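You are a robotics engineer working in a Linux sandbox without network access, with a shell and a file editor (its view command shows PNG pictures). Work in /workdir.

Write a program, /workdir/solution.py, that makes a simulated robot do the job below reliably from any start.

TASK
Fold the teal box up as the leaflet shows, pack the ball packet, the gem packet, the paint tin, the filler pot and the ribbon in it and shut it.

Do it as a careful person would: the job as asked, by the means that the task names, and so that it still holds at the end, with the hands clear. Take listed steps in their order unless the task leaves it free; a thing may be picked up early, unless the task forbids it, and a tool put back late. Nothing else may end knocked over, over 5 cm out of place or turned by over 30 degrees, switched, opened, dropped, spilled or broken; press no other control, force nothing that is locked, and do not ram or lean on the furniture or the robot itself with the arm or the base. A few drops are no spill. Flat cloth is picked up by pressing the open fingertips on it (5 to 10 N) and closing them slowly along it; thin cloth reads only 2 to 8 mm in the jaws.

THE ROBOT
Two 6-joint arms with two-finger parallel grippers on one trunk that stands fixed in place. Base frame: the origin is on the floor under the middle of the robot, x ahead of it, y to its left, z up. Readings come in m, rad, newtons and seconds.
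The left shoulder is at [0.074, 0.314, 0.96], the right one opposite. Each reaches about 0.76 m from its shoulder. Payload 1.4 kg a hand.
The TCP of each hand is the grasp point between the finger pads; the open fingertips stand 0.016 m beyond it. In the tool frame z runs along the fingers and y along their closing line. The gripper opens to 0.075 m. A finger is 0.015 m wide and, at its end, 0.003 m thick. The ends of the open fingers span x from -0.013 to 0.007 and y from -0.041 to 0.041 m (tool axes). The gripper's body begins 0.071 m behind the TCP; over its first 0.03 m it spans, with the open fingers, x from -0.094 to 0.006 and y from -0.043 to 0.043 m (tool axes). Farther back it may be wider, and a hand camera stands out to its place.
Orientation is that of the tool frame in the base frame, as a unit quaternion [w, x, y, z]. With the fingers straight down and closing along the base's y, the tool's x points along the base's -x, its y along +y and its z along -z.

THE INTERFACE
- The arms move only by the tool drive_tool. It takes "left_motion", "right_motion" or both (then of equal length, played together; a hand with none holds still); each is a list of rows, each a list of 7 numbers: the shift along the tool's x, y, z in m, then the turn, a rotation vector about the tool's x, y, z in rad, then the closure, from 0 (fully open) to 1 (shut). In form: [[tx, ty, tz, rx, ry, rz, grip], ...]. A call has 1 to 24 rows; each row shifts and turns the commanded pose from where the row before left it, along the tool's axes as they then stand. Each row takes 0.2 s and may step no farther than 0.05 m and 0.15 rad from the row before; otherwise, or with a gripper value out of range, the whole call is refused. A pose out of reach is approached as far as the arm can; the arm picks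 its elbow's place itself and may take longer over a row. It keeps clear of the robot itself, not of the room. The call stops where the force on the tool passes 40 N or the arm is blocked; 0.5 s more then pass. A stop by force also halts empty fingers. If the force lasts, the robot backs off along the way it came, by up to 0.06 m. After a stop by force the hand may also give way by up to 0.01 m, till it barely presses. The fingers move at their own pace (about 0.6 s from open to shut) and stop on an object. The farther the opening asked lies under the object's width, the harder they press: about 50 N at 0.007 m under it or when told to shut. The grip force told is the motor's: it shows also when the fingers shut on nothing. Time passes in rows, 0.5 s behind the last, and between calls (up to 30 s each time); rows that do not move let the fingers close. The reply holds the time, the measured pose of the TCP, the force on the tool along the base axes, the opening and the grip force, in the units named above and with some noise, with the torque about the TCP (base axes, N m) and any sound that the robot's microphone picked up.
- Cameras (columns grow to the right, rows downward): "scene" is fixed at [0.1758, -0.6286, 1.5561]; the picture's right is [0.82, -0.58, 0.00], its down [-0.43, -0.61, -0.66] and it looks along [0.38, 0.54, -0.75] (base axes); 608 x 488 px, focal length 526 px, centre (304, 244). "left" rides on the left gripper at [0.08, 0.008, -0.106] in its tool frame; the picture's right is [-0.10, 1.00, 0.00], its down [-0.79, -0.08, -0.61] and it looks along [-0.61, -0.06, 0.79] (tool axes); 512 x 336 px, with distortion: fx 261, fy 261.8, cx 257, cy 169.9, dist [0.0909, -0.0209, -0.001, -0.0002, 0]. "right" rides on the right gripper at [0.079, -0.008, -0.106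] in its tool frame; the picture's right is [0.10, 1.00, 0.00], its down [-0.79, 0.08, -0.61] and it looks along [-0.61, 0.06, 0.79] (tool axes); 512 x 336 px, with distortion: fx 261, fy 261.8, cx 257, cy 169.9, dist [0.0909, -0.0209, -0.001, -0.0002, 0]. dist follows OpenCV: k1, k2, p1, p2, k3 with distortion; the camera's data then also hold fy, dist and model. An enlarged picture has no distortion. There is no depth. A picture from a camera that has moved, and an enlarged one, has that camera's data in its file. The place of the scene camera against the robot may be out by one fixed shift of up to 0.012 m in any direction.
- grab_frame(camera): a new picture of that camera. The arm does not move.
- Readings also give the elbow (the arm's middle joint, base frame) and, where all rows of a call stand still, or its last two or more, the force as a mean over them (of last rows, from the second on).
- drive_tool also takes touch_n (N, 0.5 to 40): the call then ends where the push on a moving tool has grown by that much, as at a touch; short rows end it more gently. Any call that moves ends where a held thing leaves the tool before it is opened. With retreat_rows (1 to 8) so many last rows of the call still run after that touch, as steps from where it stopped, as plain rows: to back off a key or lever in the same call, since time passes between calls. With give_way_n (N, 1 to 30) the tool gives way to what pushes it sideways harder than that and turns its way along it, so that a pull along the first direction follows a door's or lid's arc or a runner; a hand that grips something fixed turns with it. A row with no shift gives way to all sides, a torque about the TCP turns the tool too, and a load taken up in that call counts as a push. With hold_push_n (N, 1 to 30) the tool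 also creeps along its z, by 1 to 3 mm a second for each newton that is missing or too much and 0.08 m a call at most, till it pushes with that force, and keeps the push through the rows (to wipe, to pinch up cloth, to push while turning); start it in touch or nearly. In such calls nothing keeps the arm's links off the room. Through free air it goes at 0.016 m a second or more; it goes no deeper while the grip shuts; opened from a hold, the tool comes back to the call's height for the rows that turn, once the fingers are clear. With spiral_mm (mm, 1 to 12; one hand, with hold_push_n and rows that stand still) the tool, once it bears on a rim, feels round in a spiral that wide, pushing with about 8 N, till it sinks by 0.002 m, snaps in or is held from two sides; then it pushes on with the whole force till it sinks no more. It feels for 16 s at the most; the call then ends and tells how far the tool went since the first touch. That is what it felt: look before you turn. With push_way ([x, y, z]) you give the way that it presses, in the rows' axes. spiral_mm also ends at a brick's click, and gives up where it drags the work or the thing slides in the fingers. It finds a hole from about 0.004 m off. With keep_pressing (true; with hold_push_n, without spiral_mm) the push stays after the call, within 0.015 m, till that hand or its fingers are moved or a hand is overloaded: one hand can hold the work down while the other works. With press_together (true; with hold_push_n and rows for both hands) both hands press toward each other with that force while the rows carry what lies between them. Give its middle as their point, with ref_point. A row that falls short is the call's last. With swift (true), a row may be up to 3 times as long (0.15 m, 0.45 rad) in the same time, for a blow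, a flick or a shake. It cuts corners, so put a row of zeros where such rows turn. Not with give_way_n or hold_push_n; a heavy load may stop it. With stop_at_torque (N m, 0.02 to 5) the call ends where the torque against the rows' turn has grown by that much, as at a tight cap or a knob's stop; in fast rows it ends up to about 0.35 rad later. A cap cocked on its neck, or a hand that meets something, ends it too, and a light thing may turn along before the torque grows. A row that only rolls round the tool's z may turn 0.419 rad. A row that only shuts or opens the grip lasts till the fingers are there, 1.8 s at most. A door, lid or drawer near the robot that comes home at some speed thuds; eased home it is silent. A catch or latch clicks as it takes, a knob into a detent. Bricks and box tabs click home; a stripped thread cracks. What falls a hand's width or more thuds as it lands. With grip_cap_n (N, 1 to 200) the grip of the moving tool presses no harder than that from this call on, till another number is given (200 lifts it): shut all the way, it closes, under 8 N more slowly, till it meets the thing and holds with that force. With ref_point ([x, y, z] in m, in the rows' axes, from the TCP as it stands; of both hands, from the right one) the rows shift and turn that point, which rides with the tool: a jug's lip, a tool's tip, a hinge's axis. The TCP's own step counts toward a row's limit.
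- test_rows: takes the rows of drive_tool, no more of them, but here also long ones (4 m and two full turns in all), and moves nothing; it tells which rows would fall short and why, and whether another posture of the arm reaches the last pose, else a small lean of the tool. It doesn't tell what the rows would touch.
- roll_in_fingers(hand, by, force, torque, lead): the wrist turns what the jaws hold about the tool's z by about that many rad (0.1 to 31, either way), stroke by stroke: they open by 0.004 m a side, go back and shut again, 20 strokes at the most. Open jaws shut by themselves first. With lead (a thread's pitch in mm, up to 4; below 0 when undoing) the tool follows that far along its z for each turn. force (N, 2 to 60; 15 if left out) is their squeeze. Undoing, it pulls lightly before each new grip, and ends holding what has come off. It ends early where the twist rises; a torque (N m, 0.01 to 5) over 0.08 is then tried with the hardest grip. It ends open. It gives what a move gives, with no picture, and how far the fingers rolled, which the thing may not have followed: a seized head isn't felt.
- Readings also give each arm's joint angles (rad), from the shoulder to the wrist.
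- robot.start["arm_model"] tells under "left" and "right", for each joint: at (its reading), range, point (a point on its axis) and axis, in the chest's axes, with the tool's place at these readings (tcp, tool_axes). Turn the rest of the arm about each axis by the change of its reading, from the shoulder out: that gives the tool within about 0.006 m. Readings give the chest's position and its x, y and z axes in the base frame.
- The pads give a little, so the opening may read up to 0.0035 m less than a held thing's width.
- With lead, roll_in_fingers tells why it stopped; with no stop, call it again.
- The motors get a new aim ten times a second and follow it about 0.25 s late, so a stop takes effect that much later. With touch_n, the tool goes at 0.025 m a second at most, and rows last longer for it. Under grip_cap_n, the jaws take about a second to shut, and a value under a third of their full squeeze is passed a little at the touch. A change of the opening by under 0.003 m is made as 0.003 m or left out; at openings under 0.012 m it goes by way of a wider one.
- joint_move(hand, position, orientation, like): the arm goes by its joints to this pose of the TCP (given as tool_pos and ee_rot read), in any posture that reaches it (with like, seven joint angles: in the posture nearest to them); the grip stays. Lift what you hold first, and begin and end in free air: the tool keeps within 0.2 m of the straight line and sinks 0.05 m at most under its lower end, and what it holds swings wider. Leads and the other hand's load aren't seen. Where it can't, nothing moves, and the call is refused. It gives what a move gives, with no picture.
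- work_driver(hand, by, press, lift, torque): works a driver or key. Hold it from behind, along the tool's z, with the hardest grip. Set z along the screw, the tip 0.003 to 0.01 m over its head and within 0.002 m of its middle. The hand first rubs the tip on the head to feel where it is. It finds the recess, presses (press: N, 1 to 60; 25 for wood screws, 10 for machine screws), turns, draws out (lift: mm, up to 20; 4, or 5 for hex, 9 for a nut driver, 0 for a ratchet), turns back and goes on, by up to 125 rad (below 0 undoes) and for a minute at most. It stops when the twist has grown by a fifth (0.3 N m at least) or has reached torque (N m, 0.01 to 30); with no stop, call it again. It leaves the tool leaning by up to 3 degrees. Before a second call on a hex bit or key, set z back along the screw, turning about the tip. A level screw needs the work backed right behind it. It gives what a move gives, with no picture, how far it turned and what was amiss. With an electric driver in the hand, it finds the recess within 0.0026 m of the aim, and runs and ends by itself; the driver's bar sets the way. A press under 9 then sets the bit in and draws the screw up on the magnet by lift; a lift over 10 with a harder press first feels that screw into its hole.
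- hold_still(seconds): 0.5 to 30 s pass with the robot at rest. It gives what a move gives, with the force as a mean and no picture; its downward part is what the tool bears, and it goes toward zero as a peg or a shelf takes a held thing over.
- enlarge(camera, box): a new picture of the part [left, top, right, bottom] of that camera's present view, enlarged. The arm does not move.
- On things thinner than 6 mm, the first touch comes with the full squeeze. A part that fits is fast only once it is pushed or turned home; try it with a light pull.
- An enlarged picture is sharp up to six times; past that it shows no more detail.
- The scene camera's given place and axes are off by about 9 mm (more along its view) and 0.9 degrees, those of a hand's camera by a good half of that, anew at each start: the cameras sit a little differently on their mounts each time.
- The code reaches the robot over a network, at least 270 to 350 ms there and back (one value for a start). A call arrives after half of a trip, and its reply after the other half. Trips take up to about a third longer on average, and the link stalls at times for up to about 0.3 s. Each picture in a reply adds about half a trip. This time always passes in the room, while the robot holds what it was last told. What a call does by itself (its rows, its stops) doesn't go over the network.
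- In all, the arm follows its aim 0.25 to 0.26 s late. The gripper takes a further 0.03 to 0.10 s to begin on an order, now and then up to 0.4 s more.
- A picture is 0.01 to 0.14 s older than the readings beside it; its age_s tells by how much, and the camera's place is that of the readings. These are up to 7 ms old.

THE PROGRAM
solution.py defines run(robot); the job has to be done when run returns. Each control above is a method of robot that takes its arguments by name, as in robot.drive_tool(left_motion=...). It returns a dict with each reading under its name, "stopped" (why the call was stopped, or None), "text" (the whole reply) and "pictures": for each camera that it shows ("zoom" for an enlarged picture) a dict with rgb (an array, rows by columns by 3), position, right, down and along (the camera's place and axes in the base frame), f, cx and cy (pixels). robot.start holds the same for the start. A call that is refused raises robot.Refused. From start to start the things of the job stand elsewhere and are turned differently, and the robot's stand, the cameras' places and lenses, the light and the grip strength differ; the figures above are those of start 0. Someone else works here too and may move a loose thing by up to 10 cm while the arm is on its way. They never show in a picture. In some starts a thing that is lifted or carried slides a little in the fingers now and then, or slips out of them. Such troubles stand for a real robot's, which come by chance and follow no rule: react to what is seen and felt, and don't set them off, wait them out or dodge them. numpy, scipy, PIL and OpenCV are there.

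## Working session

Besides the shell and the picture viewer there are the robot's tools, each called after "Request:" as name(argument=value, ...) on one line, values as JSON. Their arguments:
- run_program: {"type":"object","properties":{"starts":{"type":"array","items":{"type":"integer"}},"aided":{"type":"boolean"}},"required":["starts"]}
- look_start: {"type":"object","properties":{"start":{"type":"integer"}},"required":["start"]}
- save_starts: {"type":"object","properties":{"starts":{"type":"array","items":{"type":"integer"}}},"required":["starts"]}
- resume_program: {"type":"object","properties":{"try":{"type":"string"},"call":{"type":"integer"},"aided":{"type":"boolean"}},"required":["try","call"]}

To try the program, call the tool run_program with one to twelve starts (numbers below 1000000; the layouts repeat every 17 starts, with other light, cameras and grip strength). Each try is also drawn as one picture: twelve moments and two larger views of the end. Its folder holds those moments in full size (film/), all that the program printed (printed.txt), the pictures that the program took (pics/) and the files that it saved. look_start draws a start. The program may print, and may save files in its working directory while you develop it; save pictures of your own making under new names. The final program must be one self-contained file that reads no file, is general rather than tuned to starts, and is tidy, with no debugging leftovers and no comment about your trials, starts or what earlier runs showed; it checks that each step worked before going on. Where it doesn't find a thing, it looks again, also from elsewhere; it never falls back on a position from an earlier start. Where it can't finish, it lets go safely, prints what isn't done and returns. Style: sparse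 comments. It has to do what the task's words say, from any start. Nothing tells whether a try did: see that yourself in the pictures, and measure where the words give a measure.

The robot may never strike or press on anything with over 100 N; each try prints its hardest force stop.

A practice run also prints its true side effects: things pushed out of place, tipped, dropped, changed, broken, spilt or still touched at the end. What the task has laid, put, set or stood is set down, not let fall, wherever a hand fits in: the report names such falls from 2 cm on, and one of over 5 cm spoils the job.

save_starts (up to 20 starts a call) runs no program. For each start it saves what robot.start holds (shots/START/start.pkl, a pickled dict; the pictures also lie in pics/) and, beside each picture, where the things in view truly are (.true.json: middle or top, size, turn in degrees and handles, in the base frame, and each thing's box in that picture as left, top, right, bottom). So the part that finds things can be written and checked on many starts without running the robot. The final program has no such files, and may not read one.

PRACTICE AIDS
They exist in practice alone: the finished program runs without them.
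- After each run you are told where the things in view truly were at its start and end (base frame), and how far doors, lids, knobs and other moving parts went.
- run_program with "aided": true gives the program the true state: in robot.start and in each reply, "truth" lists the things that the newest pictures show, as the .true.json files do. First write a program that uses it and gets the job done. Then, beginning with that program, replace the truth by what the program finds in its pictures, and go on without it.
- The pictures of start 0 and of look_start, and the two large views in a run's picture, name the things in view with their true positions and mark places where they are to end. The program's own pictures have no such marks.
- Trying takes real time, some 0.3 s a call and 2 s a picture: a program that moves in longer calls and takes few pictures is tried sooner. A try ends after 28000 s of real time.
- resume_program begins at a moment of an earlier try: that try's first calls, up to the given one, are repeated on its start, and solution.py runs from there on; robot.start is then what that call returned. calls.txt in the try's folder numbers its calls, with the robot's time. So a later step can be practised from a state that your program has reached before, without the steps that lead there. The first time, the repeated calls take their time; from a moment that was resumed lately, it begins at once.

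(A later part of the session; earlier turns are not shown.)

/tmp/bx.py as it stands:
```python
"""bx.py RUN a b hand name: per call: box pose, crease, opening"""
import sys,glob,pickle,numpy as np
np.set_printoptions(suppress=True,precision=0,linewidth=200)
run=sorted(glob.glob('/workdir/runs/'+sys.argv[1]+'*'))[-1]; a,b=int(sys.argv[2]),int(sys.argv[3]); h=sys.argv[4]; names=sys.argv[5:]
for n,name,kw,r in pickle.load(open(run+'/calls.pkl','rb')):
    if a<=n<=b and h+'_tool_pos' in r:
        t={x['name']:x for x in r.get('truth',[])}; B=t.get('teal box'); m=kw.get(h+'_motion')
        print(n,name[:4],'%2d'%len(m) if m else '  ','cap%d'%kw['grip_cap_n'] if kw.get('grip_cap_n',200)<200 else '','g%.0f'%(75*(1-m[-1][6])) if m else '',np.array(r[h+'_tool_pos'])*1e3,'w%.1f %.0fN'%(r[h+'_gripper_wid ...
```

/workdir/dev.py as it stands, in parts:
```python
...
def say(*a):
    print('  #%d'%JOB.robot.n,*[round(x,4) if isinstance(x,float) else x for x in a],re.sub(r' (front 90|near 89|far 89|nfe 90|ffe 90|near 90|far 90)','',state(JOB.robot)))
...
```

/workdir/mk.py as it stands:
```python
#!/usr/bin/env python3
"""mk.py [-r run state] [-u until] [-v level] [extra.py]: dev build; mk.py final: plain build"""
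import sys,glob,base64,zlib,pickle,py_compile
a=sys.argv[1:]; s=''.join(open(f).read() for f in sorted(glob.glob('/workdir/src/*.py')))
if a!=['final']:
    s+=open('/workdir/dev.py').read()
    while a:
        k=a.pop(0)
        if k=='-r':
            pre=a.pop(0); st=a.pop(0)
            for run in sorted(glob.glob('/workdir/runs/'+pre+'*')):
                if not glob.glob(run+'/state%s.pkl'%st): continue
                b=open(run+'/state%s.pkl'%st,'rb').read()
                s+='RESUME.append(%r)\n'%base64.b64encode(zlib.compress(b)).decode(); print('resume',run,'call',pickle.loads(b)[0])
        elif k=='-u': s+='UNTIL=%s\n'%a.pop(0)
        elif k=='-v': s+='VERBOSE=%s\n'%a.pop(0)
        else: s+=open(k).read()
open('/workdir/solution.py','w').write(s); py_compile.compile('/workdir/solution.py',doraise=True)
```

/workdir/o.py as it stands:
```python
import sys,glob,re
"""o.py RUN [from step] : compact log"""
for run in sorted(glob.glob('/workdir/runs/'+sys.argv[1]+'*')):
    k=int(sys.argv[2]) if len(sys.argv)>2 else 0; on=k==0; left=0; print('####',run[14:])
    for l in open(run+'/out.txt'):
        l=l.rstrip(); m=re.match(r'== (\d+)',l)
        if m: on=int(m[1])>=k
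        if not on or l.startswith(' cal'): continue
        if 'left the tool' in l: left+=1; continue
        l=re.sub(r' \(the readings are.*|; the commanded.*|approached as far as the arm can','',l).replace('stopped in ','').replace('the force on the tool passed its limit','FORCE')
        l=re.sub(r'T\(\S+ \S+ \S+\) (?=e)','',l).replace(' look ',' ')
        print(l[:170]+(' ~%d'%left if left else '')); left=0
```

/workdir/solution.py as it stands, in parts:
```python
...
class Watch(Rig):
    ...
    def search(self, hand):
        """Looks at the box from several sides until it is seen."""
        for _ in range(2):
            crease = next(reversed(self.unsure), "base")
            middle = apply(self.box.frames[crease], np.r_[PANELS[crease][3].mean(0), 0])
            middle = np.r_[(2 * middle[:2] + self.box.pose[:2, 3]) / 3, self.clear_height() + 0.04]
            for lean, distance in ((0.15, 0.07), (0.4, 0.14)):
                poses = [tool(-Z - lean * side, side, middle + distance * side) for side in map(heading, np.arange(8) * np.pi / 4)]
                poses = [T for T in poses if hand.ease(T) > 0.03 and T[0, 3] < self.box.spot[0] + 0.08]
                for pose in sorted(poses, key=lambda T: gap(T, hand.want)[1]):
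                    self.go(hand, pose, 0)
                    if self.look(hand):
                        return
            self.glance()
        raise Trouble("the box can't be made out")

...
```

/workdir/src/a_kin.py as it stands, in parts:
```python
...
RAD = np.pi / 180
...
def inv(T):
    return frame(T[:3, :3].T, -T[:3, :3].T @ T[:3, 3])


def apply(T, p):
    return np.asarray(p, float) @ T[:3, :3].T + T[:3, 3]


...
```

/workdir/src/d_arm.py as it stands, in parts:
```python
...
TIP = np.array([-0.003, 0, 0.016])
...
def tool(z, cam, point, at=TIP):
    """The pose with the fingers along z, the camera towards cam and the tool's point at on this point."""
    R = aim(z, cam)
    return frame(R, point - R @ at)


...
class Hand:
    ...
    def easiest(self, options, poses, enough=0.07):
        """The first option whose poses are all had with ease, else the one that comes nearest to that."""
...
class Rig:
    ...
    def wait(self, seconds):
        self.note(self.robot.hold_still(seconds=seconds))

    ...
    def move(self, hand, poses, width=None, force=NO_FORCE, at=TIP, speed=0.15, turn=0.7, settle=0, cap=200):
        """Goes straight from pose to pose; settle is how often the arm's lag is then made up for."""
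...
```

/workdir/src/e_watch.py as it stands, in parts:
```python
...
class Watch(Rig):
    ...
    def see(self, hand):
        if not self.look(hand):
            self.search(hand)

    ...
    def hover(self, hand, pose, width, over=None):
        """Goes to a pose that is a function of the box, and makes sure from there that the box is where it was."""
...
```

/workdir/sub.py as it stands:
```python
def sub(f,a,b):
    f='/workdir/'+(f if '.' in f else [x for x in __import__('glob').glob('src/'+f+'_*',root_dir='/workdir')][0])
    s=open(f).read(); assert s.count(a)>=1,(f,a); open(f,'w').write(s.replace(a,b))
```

```bash
cd /workdir && python3 - <<'EOF'
from sub import sub
sub('e','for lean, distance in ((0.15, 0.07), (0.4, 0.14)):','for lean, distance in ((0.15, 0.07), (0.4, 0.14), (0.6, 0.08)):')
s=open('mk.py').read()
s=s.replace("open('/workdir/solution.py','w')","if a==['final']:\n    import re; s=re.sub(r'(?m)^ *say\\(.*\\n','',s).replace('item.score, ','_, ')\nopen('/workdir/solution.py','w')")
open('mk.py','w').write(s)
EOF
python3 o.py 086_start111 9 | cut -c1-150 | head -42; for s in 112 114; do python3 o.py 086_start$s 1 | cut -c1-140; done
```

```text
#### 086_start111
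== 9 packing #696 t=1423
  #703 ball packet 0.97 z8 [-6. -8.]
  #707 close ball packet 0.8381 [-3. -2.] T(0.385 -0.023 0) inner 98 flap 68 nw 90 fw 91
  planned ball packet [22. 30.]
  #727 ball packet 1.00 seat [18. 18.] true in box (19 18 12) yaw -14 tilt 0
  #729 gem packet 0.95 z8 [ 3. -2.]
  #733 close gem packet 0.9202 [0. 1.] T(0.385 -0.024 0) top 81 inner 98 flap 68 nw 90
Trouble with the gem packet: something is in the way
  planned gem packet [228. 202.]
  #758 gem packet 0.98 z8 [ 1. -8.]
  #760 gem packet 0.95 z8 [ 3. -1.]
  #764 close gem packet 0.9214 [-1.  0.] T(0.387 -0.025 0) top 81 inner 98 flap 68 nw 90
  planned gem packet [-46.  -4.]
  #784 gem packet 0.98 seat [-35.  -5.] true in box (-35 -5 11) yaw 0 tilt 0
  #786 paint tin 1.00 z8 [ 4. -6.]
  #789 close paint tin 0.8252 [-2.  0.] T(0.387 -0.025 0) inner 98 flap 68 nw 90
  planned paint tin [-42.  41.]
  #808 paint tin 1.00 seat [-39.  35.] true in box (-41 37 12) yaw 27 tilt 0
  #810 filler pot 1.00 z8 [ 3. -5.]
  #814 close filler pot 0.9738 [-3.  0.] T(0.382 -0.023 2) top 81 inner 98 flap 68 fbe 86
  planned filler pot [-23. -51.]
  #833 filler pot 1.00 seat [-24. -55.] true in box (-24 -54 12) yaw 28 tilt 0
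  #836 ribbon 1.00 z8 [ 2. -6.]
  #840 close ribbon 0.9849 [-3.  0.] T(0.382 -0.023 2) inner 98 flap 68 nw 90 fbe 86 fw 91
  planned ribbon [ 34. -35.]
  #859 ribbon 1.00 seat [ 33. -40.] true in box (34 -39 11) yaw 28 tilt 0
  #862 ball packet 1.00 seat [25. 17.] true in box (26 18 12) yaw -14 tilt 0
  #865 gem packet 0.84 seat [-35.  -6.] true in box (-34 -5 11) yaw 0 tilt 0
  #868 paint tin 0.99 seat [-38.  34.] true in box (-41 37 12) yaw 27 tilt 0
  #871 filler pot 1.00 seat [-24. -55.] true in box (-24 -54 12) yaw 28 tilt 0
  #874 ribbon 0.99 seat [ 34. -41.] true in box (34 -39 11) yaw 28 tilt 0
== 10 shutting the lid #874 t=1773
  #884 steady [-41.4  78.5  52. ] T(0.382 -0.030 3) top 81 inner 98 nbe 87 fbe 86
 #887 r n97 1.00 UNSHOWN e(2 -4 -0.7 z1.4) nbe 57/87
 #888 r n96 1.00 e(2 -5 -0.6 z1.1) fbe 86/86
 #901 r n126 0.93 e(-2 -5 -0.7 z-0.3) back 20/? lid 3/-0 flap 65/61
  #901 prop T(0.382 -0.031 4) top 81 inner 98 flap 61 nw 90
  #912 lag 0.0009 T(0.382 -0.031 4) top 81 inner 98 lid 62 flap 61 nw 90
  #916 tuck (66, 0, 66, 34) T(0.382 -0.031 4) top 81 inner 98 lid 60 flap 69 nw 90 fw 91
  #919 tuck (67, -4, 83, 28) T(0.382 -0.031 4) top 81 inner 98 lid 65 flap 80 nw 90 fw 91
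  #922 tuck (69, -7, 100, 25) T(0.382 -0.031 4) top 81 inner 98 lid 69 flap 98 nw 90 fw 91
#### 086_start112
== 1 the side walls #36 t=86
 #57 r n110 0.99 e(-12 2 1.0 z1.0) far 7/7 ~1
 #73 r n92 0.97 e(-12 1 0.2 z1.0) far 24/23
 #93 r n88 0.98 e(-11 2 1.0 z1.4) far 83/83
 #122 r n91 1.00 e(-11 2 1.1 z1.4) near 19/19
  ! #133 row 1 (right hand): FORCE at 40 N
A pinch is broken off: row 1 (right hand): FORCE at 40 N
 #139 r n56 1.00 e(-9 4 1.1 z1.5) near 36/37
Trouble with the side walls: the box has been moved
 #175 r n85 1.00 e(-10 2 1.3 z1.1) near 76/76
== 2 gauging the left arm #180 t=364
 #197 l n133 0.98 BAD e(-9 -4 1.1 z0.8)
== 3 the ears #204 t=425
  #210 pinned [-55.8 180.6   3.5] T(0.409 -0.177 -2) near 76 far 82
 #223 r n119 0.96 e(-15 1 0.8 z1.5) far 83/83 fbe 89/88
 #237 r n172 0.95 e(-14 1 0.3 z1.0) near 76/76 nbe 87/87
 #251 r n98 0.98 e(-15 3 0.9 z1.9) far 83/83 ffe 77/77
  #261 pinned [ 57.  181.2   1.4] T(0.409 -0.178 -2) near 76 nbe 87 ffe 77 fbe 88
 #274 r n156 0.94 e(-14 2 1.5 z2.2) near 74/74 nfe 78/77
== 4 the front wall #276 t=611
 #303 r n118 0.95 UNSHOWN e(-10 0 1.0 z0.5) front 45/45 top 11/? far 82/78
 #306 r n126 0.93 UNSHOWN e(-11 2 1.4 z0.7) front 47/45 top 5/9
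 #308 r n132 0.90 UNSHOWN e(-11 1 1.3 z1.3) front 40/45 top 4/9 far 81/78
 #310 r n148 0.89 e(-10 1 0.9 z1.5) front 46/45 top 7/9 far 82/78
== 5 the wall's top #310 t=689
  #333 top 10 70 -0.0066 T(0.413 -0.172 -1) front 19 top 76 inner 8 near 76 nfe 77 nbe 87 far 78 ffe 76 fbe 88
 #339 r n95 0.97 e(-13 2 1.1 z0.7) front 35/36 top 57/56
== 6 the inner wall #339 t=748
  #355 roll [50, 45, 58, 56] [ 1.5  2.1 -1.8] T(0.405 -0.022 -1 tilt1) front 63 top 70 near 88 nfe 87 nbe 87 ffe 81 fbe 87
  #356 roll [65, 42, 52, 56] [-1.6 -0.3 -3.4] T(0.405 -0.023 -1 tilt1) front 72 top 72 near 88 nfe 88 nbe 87 far 76 ffe 85
  #357 roll [80, 41, 46, 55] [-1.3  1.1 -5.5] T(0.405 -0.027 -1) front 80 top 70 nfe 89 nbe 87 far 77 ffe 97
  #358 roll [89, 41, 40, 55] [-0.9  0.3 -5.5] T(0.405 -0.029 -1) front 89 top 68 nbe 87 far 78 ffe 109
  #359 roll [89, 42, 28, 56] [-1.   0.1 -1.5] T(0.406 -0.030 -2) top 70 inner 4 nbe 87 far 81 ffe 112
  #360 roll [89, 42, 18, 56] [-1.1 -0.1  2.2] T(0.406 -0.030 -2) top 76 inner 5 nbe 87 far 84 ffe 114
  #361 roll [89, 38, 14, 55] [-1.1 -0.9  0.8] T(0.406 -0.030 -2) top 86 inner 7 nbe 87 ffe 111
  #362 roll [89, 30, 12, 50] [-0.7 -0.6  6. ] T(0.406 -0.030 -2) top 89 inner 10 nbe 87 far 92 ffe 107
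  #363 roll [89, 25, 8, 44] [-1.  -1.9 11. ] T(0.406 -0.030 -2) top 80 inner 27 nbe 87 far 92 ffe 106
  #365 down 7 0.7779 T(0.406 -0.030 -2) top 73 inner 46 nbe 87 far 92 ffe 102
  #366 down 14 0.7439 T(0.404 -0.029 -1) top 95 inner 64 nbe 87
  ! #374 heard: click, click ~1
  #379 lock_tabs T(0.408 -0.033 -1) top 81 inner 98 nbe 87 fbe 87
== 7 the back wall #387 t=833
 #405 r n54 0.83 BAD e(-10 5 1.0 z-0.0) back 18/30
 #408 r n199 0.98 e(-13 -0 0.8 z0.1) back 28/30
== 8 the wings and the flap #408 t=880
 #419 r n45 0.85 BAD e(-11 5 0.2 z0.0)
 #452 r n194 0.91 e(-12 0 1.3 z0.6) back -2/? nw 17/19
 #472 r n100 0.95 e(-13 3 0.7 z1.2) nw 77/77
 #489 r n99 0.95 e(-12 0 0.3 z1.0) nw 92/92
 #507 r n141 0.95 e(-14 -1 0.9 z0.8) fw 5/6
 #523 r n138 0.97 e(-14 -1 0.4 z0.3) fw 18/18
 #542 r n172 0.97 e(-14 -2 0.8 z0.1) fw 86/88
 #560 r n117 0.95 e(-14 -2 0.7 z0.4) fw 90/91
 #581 r n134 0.94 e(-15 -0 0.4 z-0.7) flap 19/18
 #598 r n126 0.91 e(-15 -1 0.5 z-0.8) flap 71/68
== 9 packing #600 t=1274
  #609 ball packet 0.99 z8 [-13.  -0.]
  #612 close ball packet 0.9908 [0. 1.] T(0.403 -0.029 -1) top 82 inner 97 flap 68
  planned ball packet [38. 26.]
  #632 ball packet 0.99 seat [37. 25.] true in box (39 26 12) yaw -1 tilt 0
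  #634 gem packet 0.98 z8 [-14.   3.]
  #638 close gem packet 0.9811 [ 0. -1.] T(0.403 -0.029 -1) top 82 inner 97 flap 68 nw 92
  planned gem packet [-42.  -4.]
  #659 gem packet 0.99 seat [-38.  -4.] true in box (-39 -4 11) yaw -1 tilt 0
  #661 paint tin 0.99 z8 [-16.   3.]
  #665 close paint tin 0.9434 [0. 0.] T(0.403 -0.029 -1) top 82 inner 97 flap 68 nw 92
  planned paint tin [-30.  41.]
  #684 paint tin 1.00 seat [-29.  38.] true in box (-30 39 12) yaw 24 tilt 0
  #686 filler pot 0.97 z8 [-16.   4.]
  #690 close filler pot 0.9368 [-2.  1.] T(0.403 -0.029 -1) top 82 inner 97 flap 68 nw 92
  planned filler pot [-23. -51.]
  #709 filler pot 1.00 seat [-23. -56.] true in box (-23 -55 12) yaw 9 tilt 0
  #712 ribbon 1.00 z8 [-14.   4.]
  #716 close ribbon 0.9912 [-2.  0.] T(0.403 -0.029 -1) top 82 inner 97 flap 68
  planned ribbon [ 26. -23.]
  #736 ribbon 0.87 seat [ 27. -25.] true in box (25 -24 11) yaw -6 tilt 0
  #739 ball packet 1.00 seat [38. 25.] true in box (39 26 12) yaw -1 tilt 0
  #742 gem packet 0.88 seat [-39.  -5.] true in box (-39 -4 11) yaw -1 tilt 0
  #745 paint tin 1.00 seat [-30.  39.] true in box (-30 39 12) yaw 24 tilt 0
  #748 filler pot 1.00 seat [-23. -56.] true in box (-23 -55 12) yaw 9 tilt 0
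  #751 ribbon 0.87 seat [ 27. -25.] true in box (25 -24 11) yaw -6 tilt 0
== 10 shutting the lid #751 t=1582
  #761 steady [-42.1  78.5  50.1] T(0.402 -0.034 0) top 82 inner 97 nbe 87 fbe 87
 #764 r n91 0.98 UNSHOWN e(-15 3 0.2 z1.4) nbe 57/87
 #765 r n90 0.98 e(-14 3 0.2 z1.1) fbe 85/87
 #778 r n93 0.71 UNSHOWN e(-18 -1 -0.3 z0.2) back 23/? lid 8/-1 flap 42/62
 #780 r n416 0.93 e(-15 1 0.8 z1.6) back 19/? lid 1/? flap 63/?
  #780 prop T(0.402 -0.035 0) top 82 inner 97 nbe 87 fbe 88
  #790 lag 0.001 T(0.402 -0.035 0) top 82 inner 97 lid 60 flap 62 nw 92
  #794 tuck (66, 0, 66, 34) T(0.402 -0.035 0) top 82 inner 97 lid 60 flap 68 nw 92 fw 91
  #797 tuck (67, -4, 83, 28) T(0.402 -0.035 0) top 82 inner 97 lid 65 flap 80 fw 91
  #800 tuck (69, -7, 100, 25) T(0.402 -0.035 0) top 82 inner 97 lid 69 flap 98 nw 92 fw 90
  #803 tuck (71, -9, 114, 25) T(0.402 -0.035 0) top 82 inner 97 lid 72 flap 100 nw 92 fw 90
  #806 tuck (74, -10, 117, 24) T(0.402 -0.035 0) top 82 inner 97 lid 74 flap 99 nw 92 fw 90
  #809 tuck (78, -10, 117, 24) T(0.402 -0.035 0) top 82 inner 97 lid 77 flap 100 nw 92 fw 90
  #812 tuck (82, -10, 116, 20) T(0.402 -0.035 0) top 82 inner 97 lid 80 flap 98 nw 91 fw 90
  #812 lag -0.0001 T(0.402 -0.035 0) top 82 inner 97 lid 80 flap 98 nw 91 fw 90
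  #815 tuck (84, -10, 113, 18) T(0.402 -0.035 0) top 82 inner 97 lid 82 flap 97 fw 89
  #818 lag -0.0044 T(0.402 -0.035 0) top 82 inner 97 lid 87 flap 92 nw 91 fw 89
  #820 lag -0.0041 T(0.402 -0.035 0) top 82 inner 97 lid 89 flap 90 nw 91 fw 89
  #822 lag 0.002 T(0.402 -0.035 0) top 82 inner 97 lid 90 flap 90 nw 91 fw 89
  #824 lag 0.001 T(0.402 -0.035 0) top 82 inner 97 lid 92 flap 88 nw 91 fw 89
 #833 r n175 0.88 UNSHOWN e(-11 2 0.6 z-0.6) back 86/88 lid 93/93 flap 82/87
 #833 r n176 0.88 e(-11 1 0.6 z-0.7) lid 93/93
== end #835 t=1775 T(0.402 -0.035 0) back 88 nbe 90 fbe 90
#### 086_start114
== 1 the side walls #36 t=84
 #56 r n106 0.95 e(-1 2 -0.0 z0.0) near 13/13
  ! #67 row 3 (right hand): FORCE at 40 N
A pinch is broken off: row 3 (right hand): FORCE at 40 N
 #73 r n74 0.97 e(-1 2 -0.3 z0.9) near 31/31
 #94 r n73 0.97 e(-2 3 -0.4 z0.8) near 64/63
 #127 r n82 0.98 e(-2 3 -0.7 z1.0) far 17/18
  ! #137 row 2 (right hand): FORCE at 40 N
A pinch is broken off: row 2 (right hand): FORCE at 40 N
 #143 r n76 0.96 e(-1 2 -0.3 z1.1) far 42/42
 #162 r n121 0.98 e(-2 2 -0.1 z1.3) far 83/83
 #195 r n84 1.00 e(-1 1 0.2 z0.7) near 83/83 ~1
Trouble with the side walls: the box has been moved
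== 2 gauging the left arm #211 t=409
== 3 the ears #235 t=468
  #241 pinned [-53.  179.3   5.6] T(0.402 -0.175 0) near 83 far 83
 #254 r n121 0.94 e(-4 1 -0.2 z1.6) far 84/84 fbe 89/88
 #268 r n235 0.94 e(-3 1 -0.7 z0.3) near 83/83 nbe 88/88
 #282 r n102 0.93 e(-4 2 -0.2 z2.1) far 83/83 ffe 78/77
  #292 pinned [ 58.6 179.8   2.7] T(0.403 -0.175 0) near 83 nbe 88 ffe 77 fbe 87
 #305 r n204 0.95 e(-3 0 -0.1 z1.3) near 81/81 nfe 78/77
== 4 the front wall #307 t=652
 #334 r n124 0.97 UNSHOWN e(-1 0 -0.6 z0.4) front 48/49 top 9/? nfe 78/81 far 83/78
 #337 r n104 0.90 UNSHOWN e(-2 -0 0.0 z1.4) front 47/49 top 11/8
 #339 r n134 0.92 UNSHOWN e(-3 1 -0.7 z0.6) front 51/49 top 4/8 far 83/78
 #341 r n110 0.87 UNSHOWN e(-2 -0 -0.3 z-0.5) front 40/49 top 14/8 far 81/78
 #343 r n257 0.95 e(-3 -1 -0.8 z-0.2) front 47/49 top 11/8
== 5 the wall's top #343 t=733
  #351 top 20 60 -0.0069 T(0.407 -0.180 1 tilt1) front 20 top 78 inner 4 near 83 nfe 77 nbe 88 far 78 ffe 77 fbe 87
 #357 r n108 0.97 e(-4 1 -0.2 z-0.1) front 37/36 top 55/55
== 6 the inner wall #357 t=766
  #384 roll [50, 45, 58, 56] [ 1.8  3.2 -0.1] T(0.407 -0.022 1 tilt1) front 65 top 67 near 88 nfe 87 nbe 88 ffe 82 fbe 87
  #385 roll [65, 42, 52, 56] [-1.4 -1.7 -0.7] T(0.407 -0.023 1 tilt1) front 74 top 70 near 88 nfe 88 nbe 88 far 77 ffe 87
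  #386 roll [80, 41, 46, 55] [-1.1  0.1 -3.8] T(0.407 -0.026 1) front 83 top 68 near 88 nfe 89 nbe 88 far 77 ffe 99
  #387 roll [89, 41, 40, 55] [-1.1  0.3 -4.8] T(0.406 -0.028 0) top 67 nbe 88 far 79 ffe 110
  #388 roll [89, 42, 28, 56] [-0.9 -0.7  0.2] T(0.407 -0.030 0) top 70 inner 4 nbe 88 far 81 ffe 111
  #389 roll [89, 42, 18, 56] [-0.6 -1.1  2.8] T(0.407 -0.030 0) top 76 inner 6 nbe 88 far 84 ffe 113
  #390 roll [89, 38, 14, 55] [-0.2 -1.8  1.8] T(0.407 -0.030 0) top 86 inner 7 nbe 88 ffe 110
  #391 roll [89, 30, 12, 50] [ 0.4 -0.5  6.8] T(0.407 -0.030 0) top 89 inner 12 nbe 88 far 92 ffe 106
  #392 roll [89, 25, 8, 44] [ 0.2 -1.8 11.5] T(0.407 -0.030 0) top 80 inner 29 nbe 88 far 92 ffe 104
  #394 down 7 0.7513 T(0.406 -0.030 0) top 96 inner 50 nbe 88
  #410 closed 0.0092 11.3 T(0.411 -0.032 -1) top 79 inner 102 nbe 88 ~3
  ! #411 heard: click, click
  #411 dragged 13 26 T(0.410 -0.032 0) top 83 inner 98 nbe 88
  #414 lock_tabs T(0.410 -0.032 0) top 82 inner 97 nbe 88 fbe 87
== 7 the back wall #422 t=874
 #440 r n53 0.98 UNSHOWN e(1 3 -0.3 z-0.0) back 18/30
 #443 r n170 0.97 e(-2 0 -0.7 z-0.2) back 28/30
== 8 the wings and the flap #443 t=920
 #485 r n155 0.96 e(-2 0 0.6 z-0.3) back -2/? nw 19/20
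 #505 r n97 1.00 e(-1 3 0.0 z0.4) nw 72/72
 #524 r n80 0.96 e(-1 1 -0.2 z0.5) nw 91/92
 #542 r n109 0.98 e(-0 0 -0.7 z1.4) fw 20/19
 #560 r n140 0.97 e(-1 -1 -0.6 z1.0) fw 85/86
 #578 r n93 0.93 e(-1 -1 -0.5 z-0.3) fw 91/91
 #600 r n134 0.93 e(-1 0 -0.9 z-1.1) flap 18/18
 #617 r n125 0.91 e(-2 -0 -1.0 z-1.2) flap 70/68
== 9 packing #619 t=1286
  #626 ball packet 1.00 z8 [0. 5.]
  #629 close ball packet 0.9912 [0. 0.] T(0.425 -0.028 1) top 82 inner 97 flap 68 nw 91
  planned ball packet [38. 26.]
  #647 ball packet 1.00 seat [34. 27.] true in box (36 28 12) yaw 0 tilt 0
  #650 gem packet 0.97 z8 [-0.  6.]
  #654 close gem packet 0.9542 [-1. -2.] T(0.425 -0.028 1) top 82 inner 97 flap 68 nw 91
  planned gem packet [-42.  -4.]
  #674 gem packet 0.99 seat [-45.  -4.] true in box (-44 -4 11) yaw 0 tilt 0
  #676 paint tin 0.99 z8 [-1.  3.]
  #680 close paint tin 0.7312 [ 1. -1.] T(0.425 -0.028 1) top 82 inner 97 flap 68 nw 91 fbe 86
  planned paint tin [-30.  45.]
  #699 paint tin 1.00 seat [-28.  40.] true in box (-30 44 12) yaw -9 tilt 0
  #701 filler pot 0.97 z8 [-4.  4.]
  #704 close filler pot 0.9665 [-2. -1.] T(0.425 -0.028 1) top 82 inner 97 flap 68 nw 91 fbe 86
  planned filler pot [-23. -51.]
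  #724 filler pot 0.99 seat [-22. -57.] true in box (-22 -58 12) yaw -24 tilt 0
  #726 ribbon 1.00 z8 [1. 3.]
  #730 close ribbon 0.979 [-1.  0.] T(0.425 -0.028 1) top 82 inner 97 flap 68 nw 91 fbe 86
  planned ribbon [ 18. -23.]
  #750 ribbon 0.89 seat [ 17. -22.] true in box (18 -20 11) yaw -24 tilt 0
  #753 ball packet 1.00 seat [34. 27.] true in box (36 28 12) yaw 0 tilt 0
  #756 gem packet 0.93 seat [-44.  -5.] true in box (-44 -4 11) yaw 0 tilt 0
  #759 paint tin 0.99 seat [-27.  40.] true in box (-30 44 12) yaw -9 tilt 0
  #762 filler pot 0.99 seat [-22. -58.] true in box (-22 -58 12) yaw -24 tilt 0
  #765 ribbon 0.89 seat [ 17. -21.] true in box (18 -20 11) yaw -24 tilt 0
== 10 shutting the lid #765 t=1572
  #775 steady [-44.3  78.5  51.3] T(0.425 -0.034 2) top 82 inner 97 nbe 87 fbe 86
 #778 r n92 0.97 UNSHOWN e(-0 2 -0.1 z0.9) nbe 87/87
 #779 r n92 0.97 e(0 1 -0.1 z0.7) fbe 86/86
 #793 r n130 0.95 e(-7 -1 -0.5 z-0.9) back 20/? lid 2/-1 flap 65/62
  #793 prop T(0.425 -0.035 3) top 82 inner 97 flap 62 nw 91
  #804 lag -0.0032 T(0.425 -0.035 3) top 82 inner 97 lid 63 flap 62 nw 91
  #808 tuck (66, 0, 66, 34) T(0.425 -0.035 3) top 82 inner 97 lid 65 flap 73 nw 91 fw 91
  #811 tuck (67, -4, 83, 28) T(0.425 -0.035 3) top 82 inner 97 lid 70 flap 84 nw 91 fw 91
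  #814 tuck (69, -7, 100, 25) T(0.425 -0.035 3) top 82 inner 97 lid 70 flap 104 nw 91 fw 91
  #817 tuck (71, -9, 114, 25) T(0.425 -0.035 3) top 82 inner 97 lid 73 flap 111 nw 91 fw 90
  #820 tuck (74, -10, 117, 24) T(0.425 -0.035 3) top 82 inner 97 lid 74 flap 113 nw 91 fw 90
  #823 tuck (78, -10, 117, 24) T(0.425 -0.035 3) top 82 inner 97 lid 76 flap 113 nw 90 fw 90
  #826 tuck (82, -10, 116, 20) T(0.425 -0.035 3) top 82 inner 97 lid 78 flap 113 nw 90 fw 90
  #826 lag 0.0043 T(0.425 -0.035 3) top 82 inner 97 lid 78 flap 113 nw 90 fw 90
  #829 tuck (84, -10, 113, 18) T(0.425 -0.035 3) top 82 inner 97 lid 80 flap 113 nw 90 fw 90
  #832 lag -0.003 T(0.425 -0.035 3) top 82 inner 97 lid 87 flap 92 nw 90 fw 90
  #834 lag -0.0016 T(0.425 -0.035 3) top 82 inner 97 lid 89 flap 91 nw 90 fw 90
  #836 lag -0.0005 T(0.425 -0.035 3) top 82 inner 97 lid 92 flap 88 nw 90 fw 90
  #838 lag -0.0004 T(0.425 -0.035 3) top 82 inner 97 lid 94 flap 86 nw 90 fw 90
 #847 r n202 0.97 UNSHOWN e(-1 -1 -0.4 z-0.8) back 87/88 lid 93/94 flap 85/86
 #847 r n201 0.96 e(-1 -1 -0.4 z-1.0) lid 93/94 flap 89/86
== end #849 t=1762 T(0.425 -0.035 3) back 88 nbe 90
```

View /workdir/runs/086_start103/film.png

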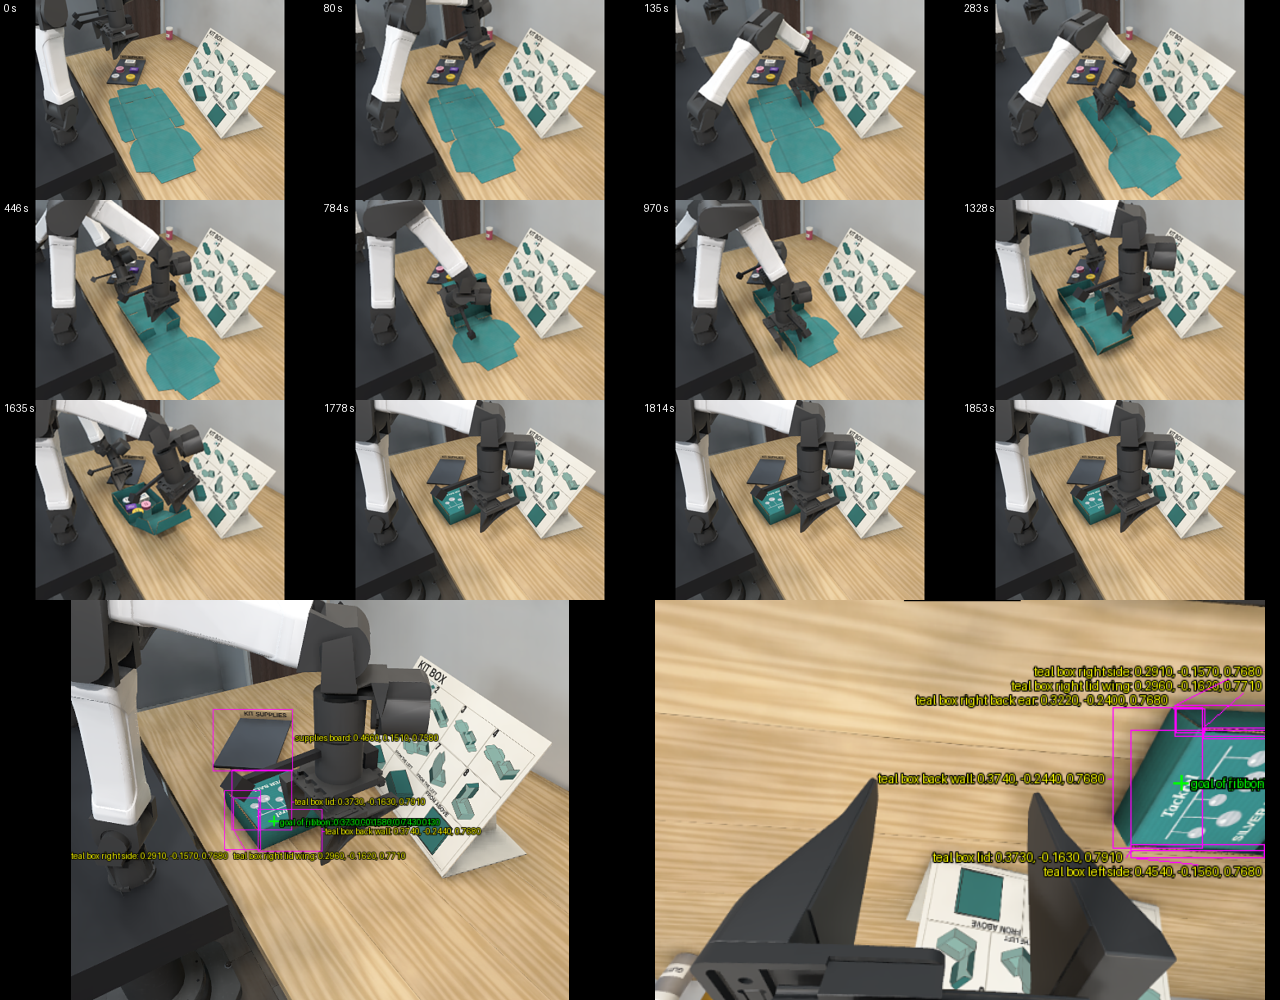

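```bash
cd /workdir; grep -h -E "dragged|lock_tabs" runs/08[046]_*/out.txt | sed -E 's/T\([^)]*\)//; s/ (nbe|fbe|near|far|nfe|ffe|front) [0-9]+//g; s/ *#[0-9]+ //' | sort | uniq -c | sort -k2,4 | awk '{$1=$1};1' | tr '\n' ';' | cut -c1-3000
```

```text
1 dragged 10 26 top 72 inner 100;1 dragged 10 26 top 74 inner 106;1 dragged 10 26 top 75 inner 105;1 dragged 10 26 top 76 inner 104;1 dragged 10 26 top 79 inner 101;1 dragged 10 26 top 80 inner 100;2 dragged 10 26 top 80 inner 101;1 dragged 13 26 top 73 inner 107;1 dragged 13 26 top 75 inner 105;1 dragged 13 26 top 76 inner 94;1 dragged 13 26 top 77 inner 93;1 dragged 13 26 top 79 inner 101;1 dragged 13 26 top 79 inner 102;1 dragged 13 26 top 82 inner 98;1 dragged 13 26 top 83 inner 98;2 dragged 13 26 top 74 inner 106;2 dragged 13 26 top 77 inner 104;2 dragged 13 26 top 78 inner 103;2 dragged 13 26 top 81 inner 99;3 dragged 13 26 top 81 inner 100;8 dragged 13 26 top 80 inner 100;1 dragged 18 32 top 73 inner 107;1 dragged 18 32 top 74 inner 97;1 dragged 18 32 top 75 inner 106;1 dragged 18 32 top 79 inner 101;1 dragged 18 32 top 81 inner 100;2 dragged 18 32 top 74 inner 106;2 dragged 18 32 top 78 inner 102;3 dragged 18 32 top 80 inner 100;1 dragged 24 36 top 74 inner 106;1 dragged 24 36 top 75 inner 105;1 dragged 24 36 top 75 inner 106;1 dragged 24 36 top 77 inner 104;1 dragged 24 36 top 79 inner 101;1 dragged 24 36 top 80 inner 100;1 lock_tabs top 73 inner 106;1 lock_tabs top 75 inner 104;1 lock_tabs top 76 inner 103;1 lock_tabs top 77 inner 102;1 lock_tabs top 79 inner 100;3 lock_tabs top 80 inner 100;15 lock_tabs top 80 inner 99;8 lock_tabs top 81 inner 98;2 lock_tabs top 82 inner 98;4 lock_tabs top 82 inner 97;1 lock_tabs top 84 inner 96;1 lock_tabs top 85 inner 94;
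```

```bash
cd /workdir && python3 /tmp/bx.py 086_start114 394 416 left "wall top" "inner wall" "front wall" | cut -c1-150; python3 /tmp/bx.py 080_start62 741 756 right "wall top" "inner wall" | cut -c1-150
```

```text
394 driv  2  g38 [387.  37. 765.] w37.8 2N [-4.  2.  2.] (array([406., -30., 742.]), 0, 0) [96.3, 50.3, 89.7] 
395 driv  2  g40 [388.  35. 771.] w39.8 1N [-4.  4. -2.] (array([408., -28., 744.]), 0, 1) [95.0, 48.7, 88.4] 
396 driv  1  g40 [390.  34. 773.] w39.9 2N [ 5. -3. -3.] (array([409., -28., 744.]), 0, 1) [95.2, 48.6, 88.4] 
397 driv  1  g40 [390.  35. 774.] w39.9 2N [ 0.  0. -2.] (array([409., -28., 745.]), 0, 2) [95.3, 48.6, 88.4] 
398 driv  2  g33 [390.  37. 774.] w34.3 1N [ 2. -2.  0.] (array([408., -30., 743.]), 0, 1) [96.1, 51.4, 89.6] 
399 driv  2  g26 [390.  40. 776.] w24.8 3N [-1.  0. -2.] (array([409., -31., 744.]), 0, 2) [96.6, 62.0, 88.8] STOP
400 driv  1  g26 [390.  40. 776.] w24.8 3N [-4.  2. -2.] (array([409., -31., 744.]), 0, 2) [96.6, 62.0, 88.8] 
401 driv  2  g20 [392.  42. 778.] w20.0 2N [ 0. -0. -1.] (array([410., -31., 743.]), -1, 1) [76.7, 87.7, 88.7] STOP
402 driv  1  g20 [392.  42. 778.] w20.0 2N [-6.  4. -0.] (array([410., -31., 743.]), -1, 1) [77.2, 87.3, 88.7] 
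403 driv  2  g14 [394.  43. 778.] w14.4 8N [ 2. -1.  0.] (array([411., -32., 743.]), -1, 1) [72.6, 98.9, 89.8] 
404 driv  2  g9 [394.  46. 778.] w8.5 59N [ 1.  0. -0.] (array([411., -32., 743.]), -1, 0) [75.4, 104.9, 90.0] STOP
405 driv  1  g9 [394.  46. 778.] w8.5 59N [-0. -0.  0.] (array([411., -32., 743.]), -1, 0) [75.3, 105.0, 90.0] 
406 driv  2  g5 [394.  47. 779.] w8.7 37N [ 4. -2.  0.] (array([411., -32., 743.]), -1, 1) [75.3, 105.0, 89.8] 
407 hold      [394.  47. 778.] w8.7 38N [ 2. -1.  1.] (array([411., -32., 743.]), -1, 1) [75.3, 105.0, 89.8] 
408 driv  1  g16 [393.  46. 779.] w15.7 0N [-0.  0.  0.] (array([411., -32., 742.]), -1, 0) [77.3, 101.7, 89.6] 
409 driv  1  g16 [394.  46. 781.] w15.7 0N [-5.  3.  1.] (array([411., -32., 742.]), -1, 0) [77.8, 101.2, 89.6] 
410 driv  3 cap13 g0 [393.  45. 782.] w9.2 11N [-0.  1.  0.] (array([411., -32., 742.]), -1, 0) [78.8, 101.6, 89.7] 
411 driv 10 cap13 g0 [393.  48. 764.] w9.5 13N [-1. -1. 19.] (array([410., -32., 742.]), 0, 0) [82.8, 97.7, 89.8] 
412 driv  5 cap13 g0 [393.  47. 767.] w9.2 11N [ 1. -1.  2.] (array([410., -32., 742.]), 0, 0) [82.8, 97.7, 89.7] 
413 driv  1  g40 [392.  49. 764.] w40.1 0N [ 1. -2.  1.] (array([410., -32., 742.]), 0, 0) [82.2, 96.9, 89.5] 
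414 driv  6  g75 [393.  24. 858.] w75.0 0N [-2.  1. -2.] (array([410., -32., 742.]), 0, 0) [82.2, 96.9, 89.5] 
415 join      [393.  24. 858.] w75.0 0N [ 1. -1. -0.] (array([410., -32., 742.]), 0, 0) [82.2, 96.9, 89.5] 
416 driv 24  g75 [350. 431. 958.] w75.0 0N [ 3.  0. -2.] (array([410., -32., 742.]), -1, 0) [82.2, 96.9, 89.5] 
741 driv  1  g45 [374. -78. 844.] w45.4 1N [1. 4. 2.] (array([ 369., -132.,  741.]), 0, 0) [84.0, 95.2] 
742 driv  3  g52 [374. -78. 841.] w51.3 0N [2. 5. 6.] (array([ 369., -132.,  741.]), 0, 0) [84.0, 95.2] 
743 driv  1  g52 [375. -79. 840.] w51.3 0N [5. 7. 7.] (array([ 369., -132.,  741.]), 0, 0) [84.6, 94.6] 
744 driv  1  g52 [375. -79. 839.] w51.3 0N [2. 6. 8.] (array([ 369., -132.,  741.]), 0, 0) [84.6, 94.6] 
745 driv  2  g51 [375. -78. 839.] w51.3 0N [-0.  4.  9.] (array([ 369., -132.,  741.]), 0, 0) [85.5, 93.7] 
746 driv  1  g51 [375. -78. 838.] w51.3 1N [-0.  3. 10.] (array([ 369., -133.,  741.]), 0, 0) [86.4, 92.8] 
747 driv  1  g51 [375. -78. 838.] w51.3 0N [-1.  3. 11.] (array([ 369., -133.,  741.]), 0, 0) [86.8, 92.4] 
748 driv  2  g52 [375. -78. 838.] w51.3 0N [ 1.  2. 13.] (array([ 369., -133.,  741.]), 0, 0) [87.3, 91.9] 
749 driv  1  g52 [375. -77. 838.] w51.3 0N [-1.  2. 12.] (array([ 369., -133.,  741.]), 0, 0) [87.6, 91.6] 
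750 driv  1  g52 [375. -77. 838.] w51.6 2N [-1.  1. 12.] (array([ 369., -133.,  741.]), 0, 0) [87.8, 91.4] 
751 driv  3  g75 [373. -71. 835.] w75.1 0N [ 4.  1. 12.] (array([ 369., -133.,  741.]), 0, 0) [88.8, 90.5] 
752 driv  1  g75 [372. -71. 835.] w75.1 0N [ 4. -1. 11.] (array([ 369., -133.,  741.]), 0, 0) [88.8, 90.4] 
753 driv  2  g75 [374. -75. 846.] w75.1 0N [ 3. -3. 17.] (array([ 369., -133.,  741.]), 0, 0) [89.7, 89.5] 
754 driv  7  g75 [359. -58. 854.] w75.1 0N [ 1.  0. -1.] (array([ 369., -133.,  741.]), 0, 0) [90.2, 89.0] 
755 driv  4  g66 [366. -68. 851.] w65.9 0N [-1. -0. -1.] (array([ 369., -133.,  741.]), 0, 0) [90.2, 89.0] 
756 driv  1  g66 [372. -72. 860.] w65.9 0N [ 5.  3. -1.] (array([ 369., -133.,  741.]), 0, 0) [90.2, 89.0] 
```

```bash
cd /workdir && python3 - <<'EOF'
from sub import sub
sub('g','''    def tray(self):
''','''    def press_tabs(self):
        """Presses on the wall's top, with the fingertips' edges across it, till the tabs sit deep in their slots."""
        def pose(height, lean):
            return self.box.pose @ tool([np.sin(lean * RAD), 0, -np.cos(lean * RAD)], -Y, np.array([0, 0.082, height]))

        hand = self.right
        lean = hand.easiest((0, 8, 14, 20), lambda lean: [pose(0.1, lean), (pose(0.054, lean), -20 * Z)])
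        self.hover(hand, lambda: pose(0.1, lean), 0)
        self.move(hand, pose(0.06, lean), speed=0.08, settle=2)
        self.move(hand, pose(0.052, lean), speed=0.03)
        self.move(hand, pose(0.054, lean), force=-20 * Z)
        say('press', lean, apply(inv(self.box.pose) @ hand.pose, TIP) * 1e3)
        for _ in range(5): self.wait(3); say('pressed', apply(inv(self.box.pose) @ hand.pose, TIP) * 1e3)
        self.move(hand, pose(0.056, lean))
        self.move(hand, pose(0.1, lean))
        say('released')

    def tray(self):
''')
sub('g','''            self.see(self.right)
            if self.locked or last and self.clicks and self.box.fold["front"] > 86:
                return
''','''            self.see(self.right)
            if self.box.fold["front"] > 86:
                self.press_tabs()
            if self.locked or last and self.clicks and self.box.fold["front"] > 86:
                return
''')
EOF
cat > /tmp/x3.py <<'EOF'
def HOOK(J):
    J.press_tabs()
    J.see(J.right)
EOF
./mk.py -r 086_start114 7 -u 7 -v 2 /tmp/x3.py
```

```text
resume /workdir/runs/086_start114 call 422
```

Request:
resume_program(try="086_start114", call=422, aided=true)

```text
start 114: the program ran to its end; ended at 916 s after 17 calls; force stops 2, the hardest at 40 N; side effects: none; picture: runs/087_start114/film.png
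truly, at the start (base frame, m): teal box middle [0.503, -0.131, 0.741], turned 169.0 degrees; ball packet middle [0.491, 0.269, 0.758], turned 65.0 degrees; teal box inside top [0.503, -0.133, 0.743], turned 169.0 degrees; gem packet middle [0.58, 0.272, 0.757], turned 65.0 degrees; paint tin middle [0.623, 0.164, 0.758], turned 65.0 degrees; filler pot middle [0.656, 0.237, 0.758], turned 65.0 degrees; ribbon middle [0.547, 0.199, 0.757], turned 65.0 degrees; teal box right side middle [0.397, -0.112, 0.741], turned to -0.0 degrees (shut 90.0, open 0.0); teal box right front ear middle [0.417, -0.001, 0.741], turned to -0.0 degrees (shut 90.0, open 0.0); supplies board middle [0.553, 0.24, 0.758], turned 65.0 degrees; teal box right back ear middle [0.376, -0.222, 0.741], turned to 0.0 degrees (shut 90.0, open 0.0); teal box front wall middle [0.524, -0.02, 0.741], turned to -0.0 degrees (shut 90.0, open 0.0); teal box wall top middle [0.529, 0.009, 0.741], turned to -0.0 degrees (shut 90.0, open 0.0); teal box inner wall middle [0.535, 0.038, 0.741], turned to -0.0 degrees (shut 90.0, open 0.0); teal box back wall middle [0.482, -0.243, 0.741], turned to -0.0 degrees (shut 90.0, open 0.0); teal box right lid wing middle [0.366, -0.334, 0.741], turned to 0.0 degrees (shut 90.0, open 0.0)
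truly, at the end (base frame, m): teal box middle [0.41, -0.03, 0.742], turned -180.0 degrees; ball packet middle [0.491, 0.269, 0.758], turned 65.0 degrees; teal box inside top [0.41, -0.031, 0.743], turned -180.0 degrees; gem packet middle [0.58, 0.272, 0.757], turned 65.0 degrees; paint tin middle [0.623, 0.164, 0.758], turned 65.0 degrees; filler pot middle [0.656, 0.237, 0.758], turned 65.0 degrees; ribbon middle [0.547, 0.199, 0.757], turned 65.0 degrees; teal box wall top middle [0.41, 0.054, 0.795], turned to 90.3 degrees (shut 90.0, open 0.0); teal box inner wall middle [0.41, 0.05, 0.768], turned to 88.9 degrees (shut 90.0, open 0.0); teal box front wall middle [0.41, 0.057, 0.768], turned to 89.5 degrees (shut 90.0, open 0.0); teal box right front ear middle [0.357, 0.054, 0.768], turned to 89.6 degrees (shut 90.0, open 0.0); teal box left front ear middle [0.462, 0.054, 0.768], turned to 89.6 degrees (shut 90.0, open 0.0); teal box right side middle [0.328, -0.03, 0.768], turned to 89.2 degrees (shut 90.0, open 0.0); teal box left side middle [0.492, -0.029, 0.768], turned to 89.2 degrees (shut 90.0, open 0.0); teal box right back ear middle [0.358, -0.114, 0.768], turned to 88.0 degrees (shut 90.0, open 0.0); teal box left back ear middle [0.463, -0.114, 0.768], turned to 87.1 degrees (shut 90.0, open 0.0)
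truly, parts that move: teal box right side turns from 90 (shut) to 0 (open) degrees: -0 at the start, -0 to 140.1 on the way, 89.2 at the end; teal box right front ear turns from 90 (shut) to 0 (open) degrees: -0 at the start, -11.4 to 130.8 on the way, 89.6 at the end; teal box right back ear turns from 90 (shut) to 0 (open) degrees: 0 at the start, -11.4 to 149.2 on the way, 88 at the end; teal box front wall turns from 90 (shut) to 0 (open) degrees: -0 at the start, -3.3 to 90.5 on the way, 89.5 at the end; teal box wall top turns from 90 (shut) to 0 (open) degrees: -0 at the start, -0.1 to 99.2 on the way, 90.3 at the end; teal box inner wall turns from 90 (shut) to 0 (open) degrees: -0 at the start, -0 to 105 on the way, 88.9 at the end; teal box back wall turns from 90 (shut) to 0 (open) degrees: -0 at the start, -0.6 to 10.2 on the way, -0.3 at the end; teal box right lid wing turns from 90 (shut) to 0 (open) degrees: 0 at the start, 0 to 0.5 on the way, 0.5 at the end
```

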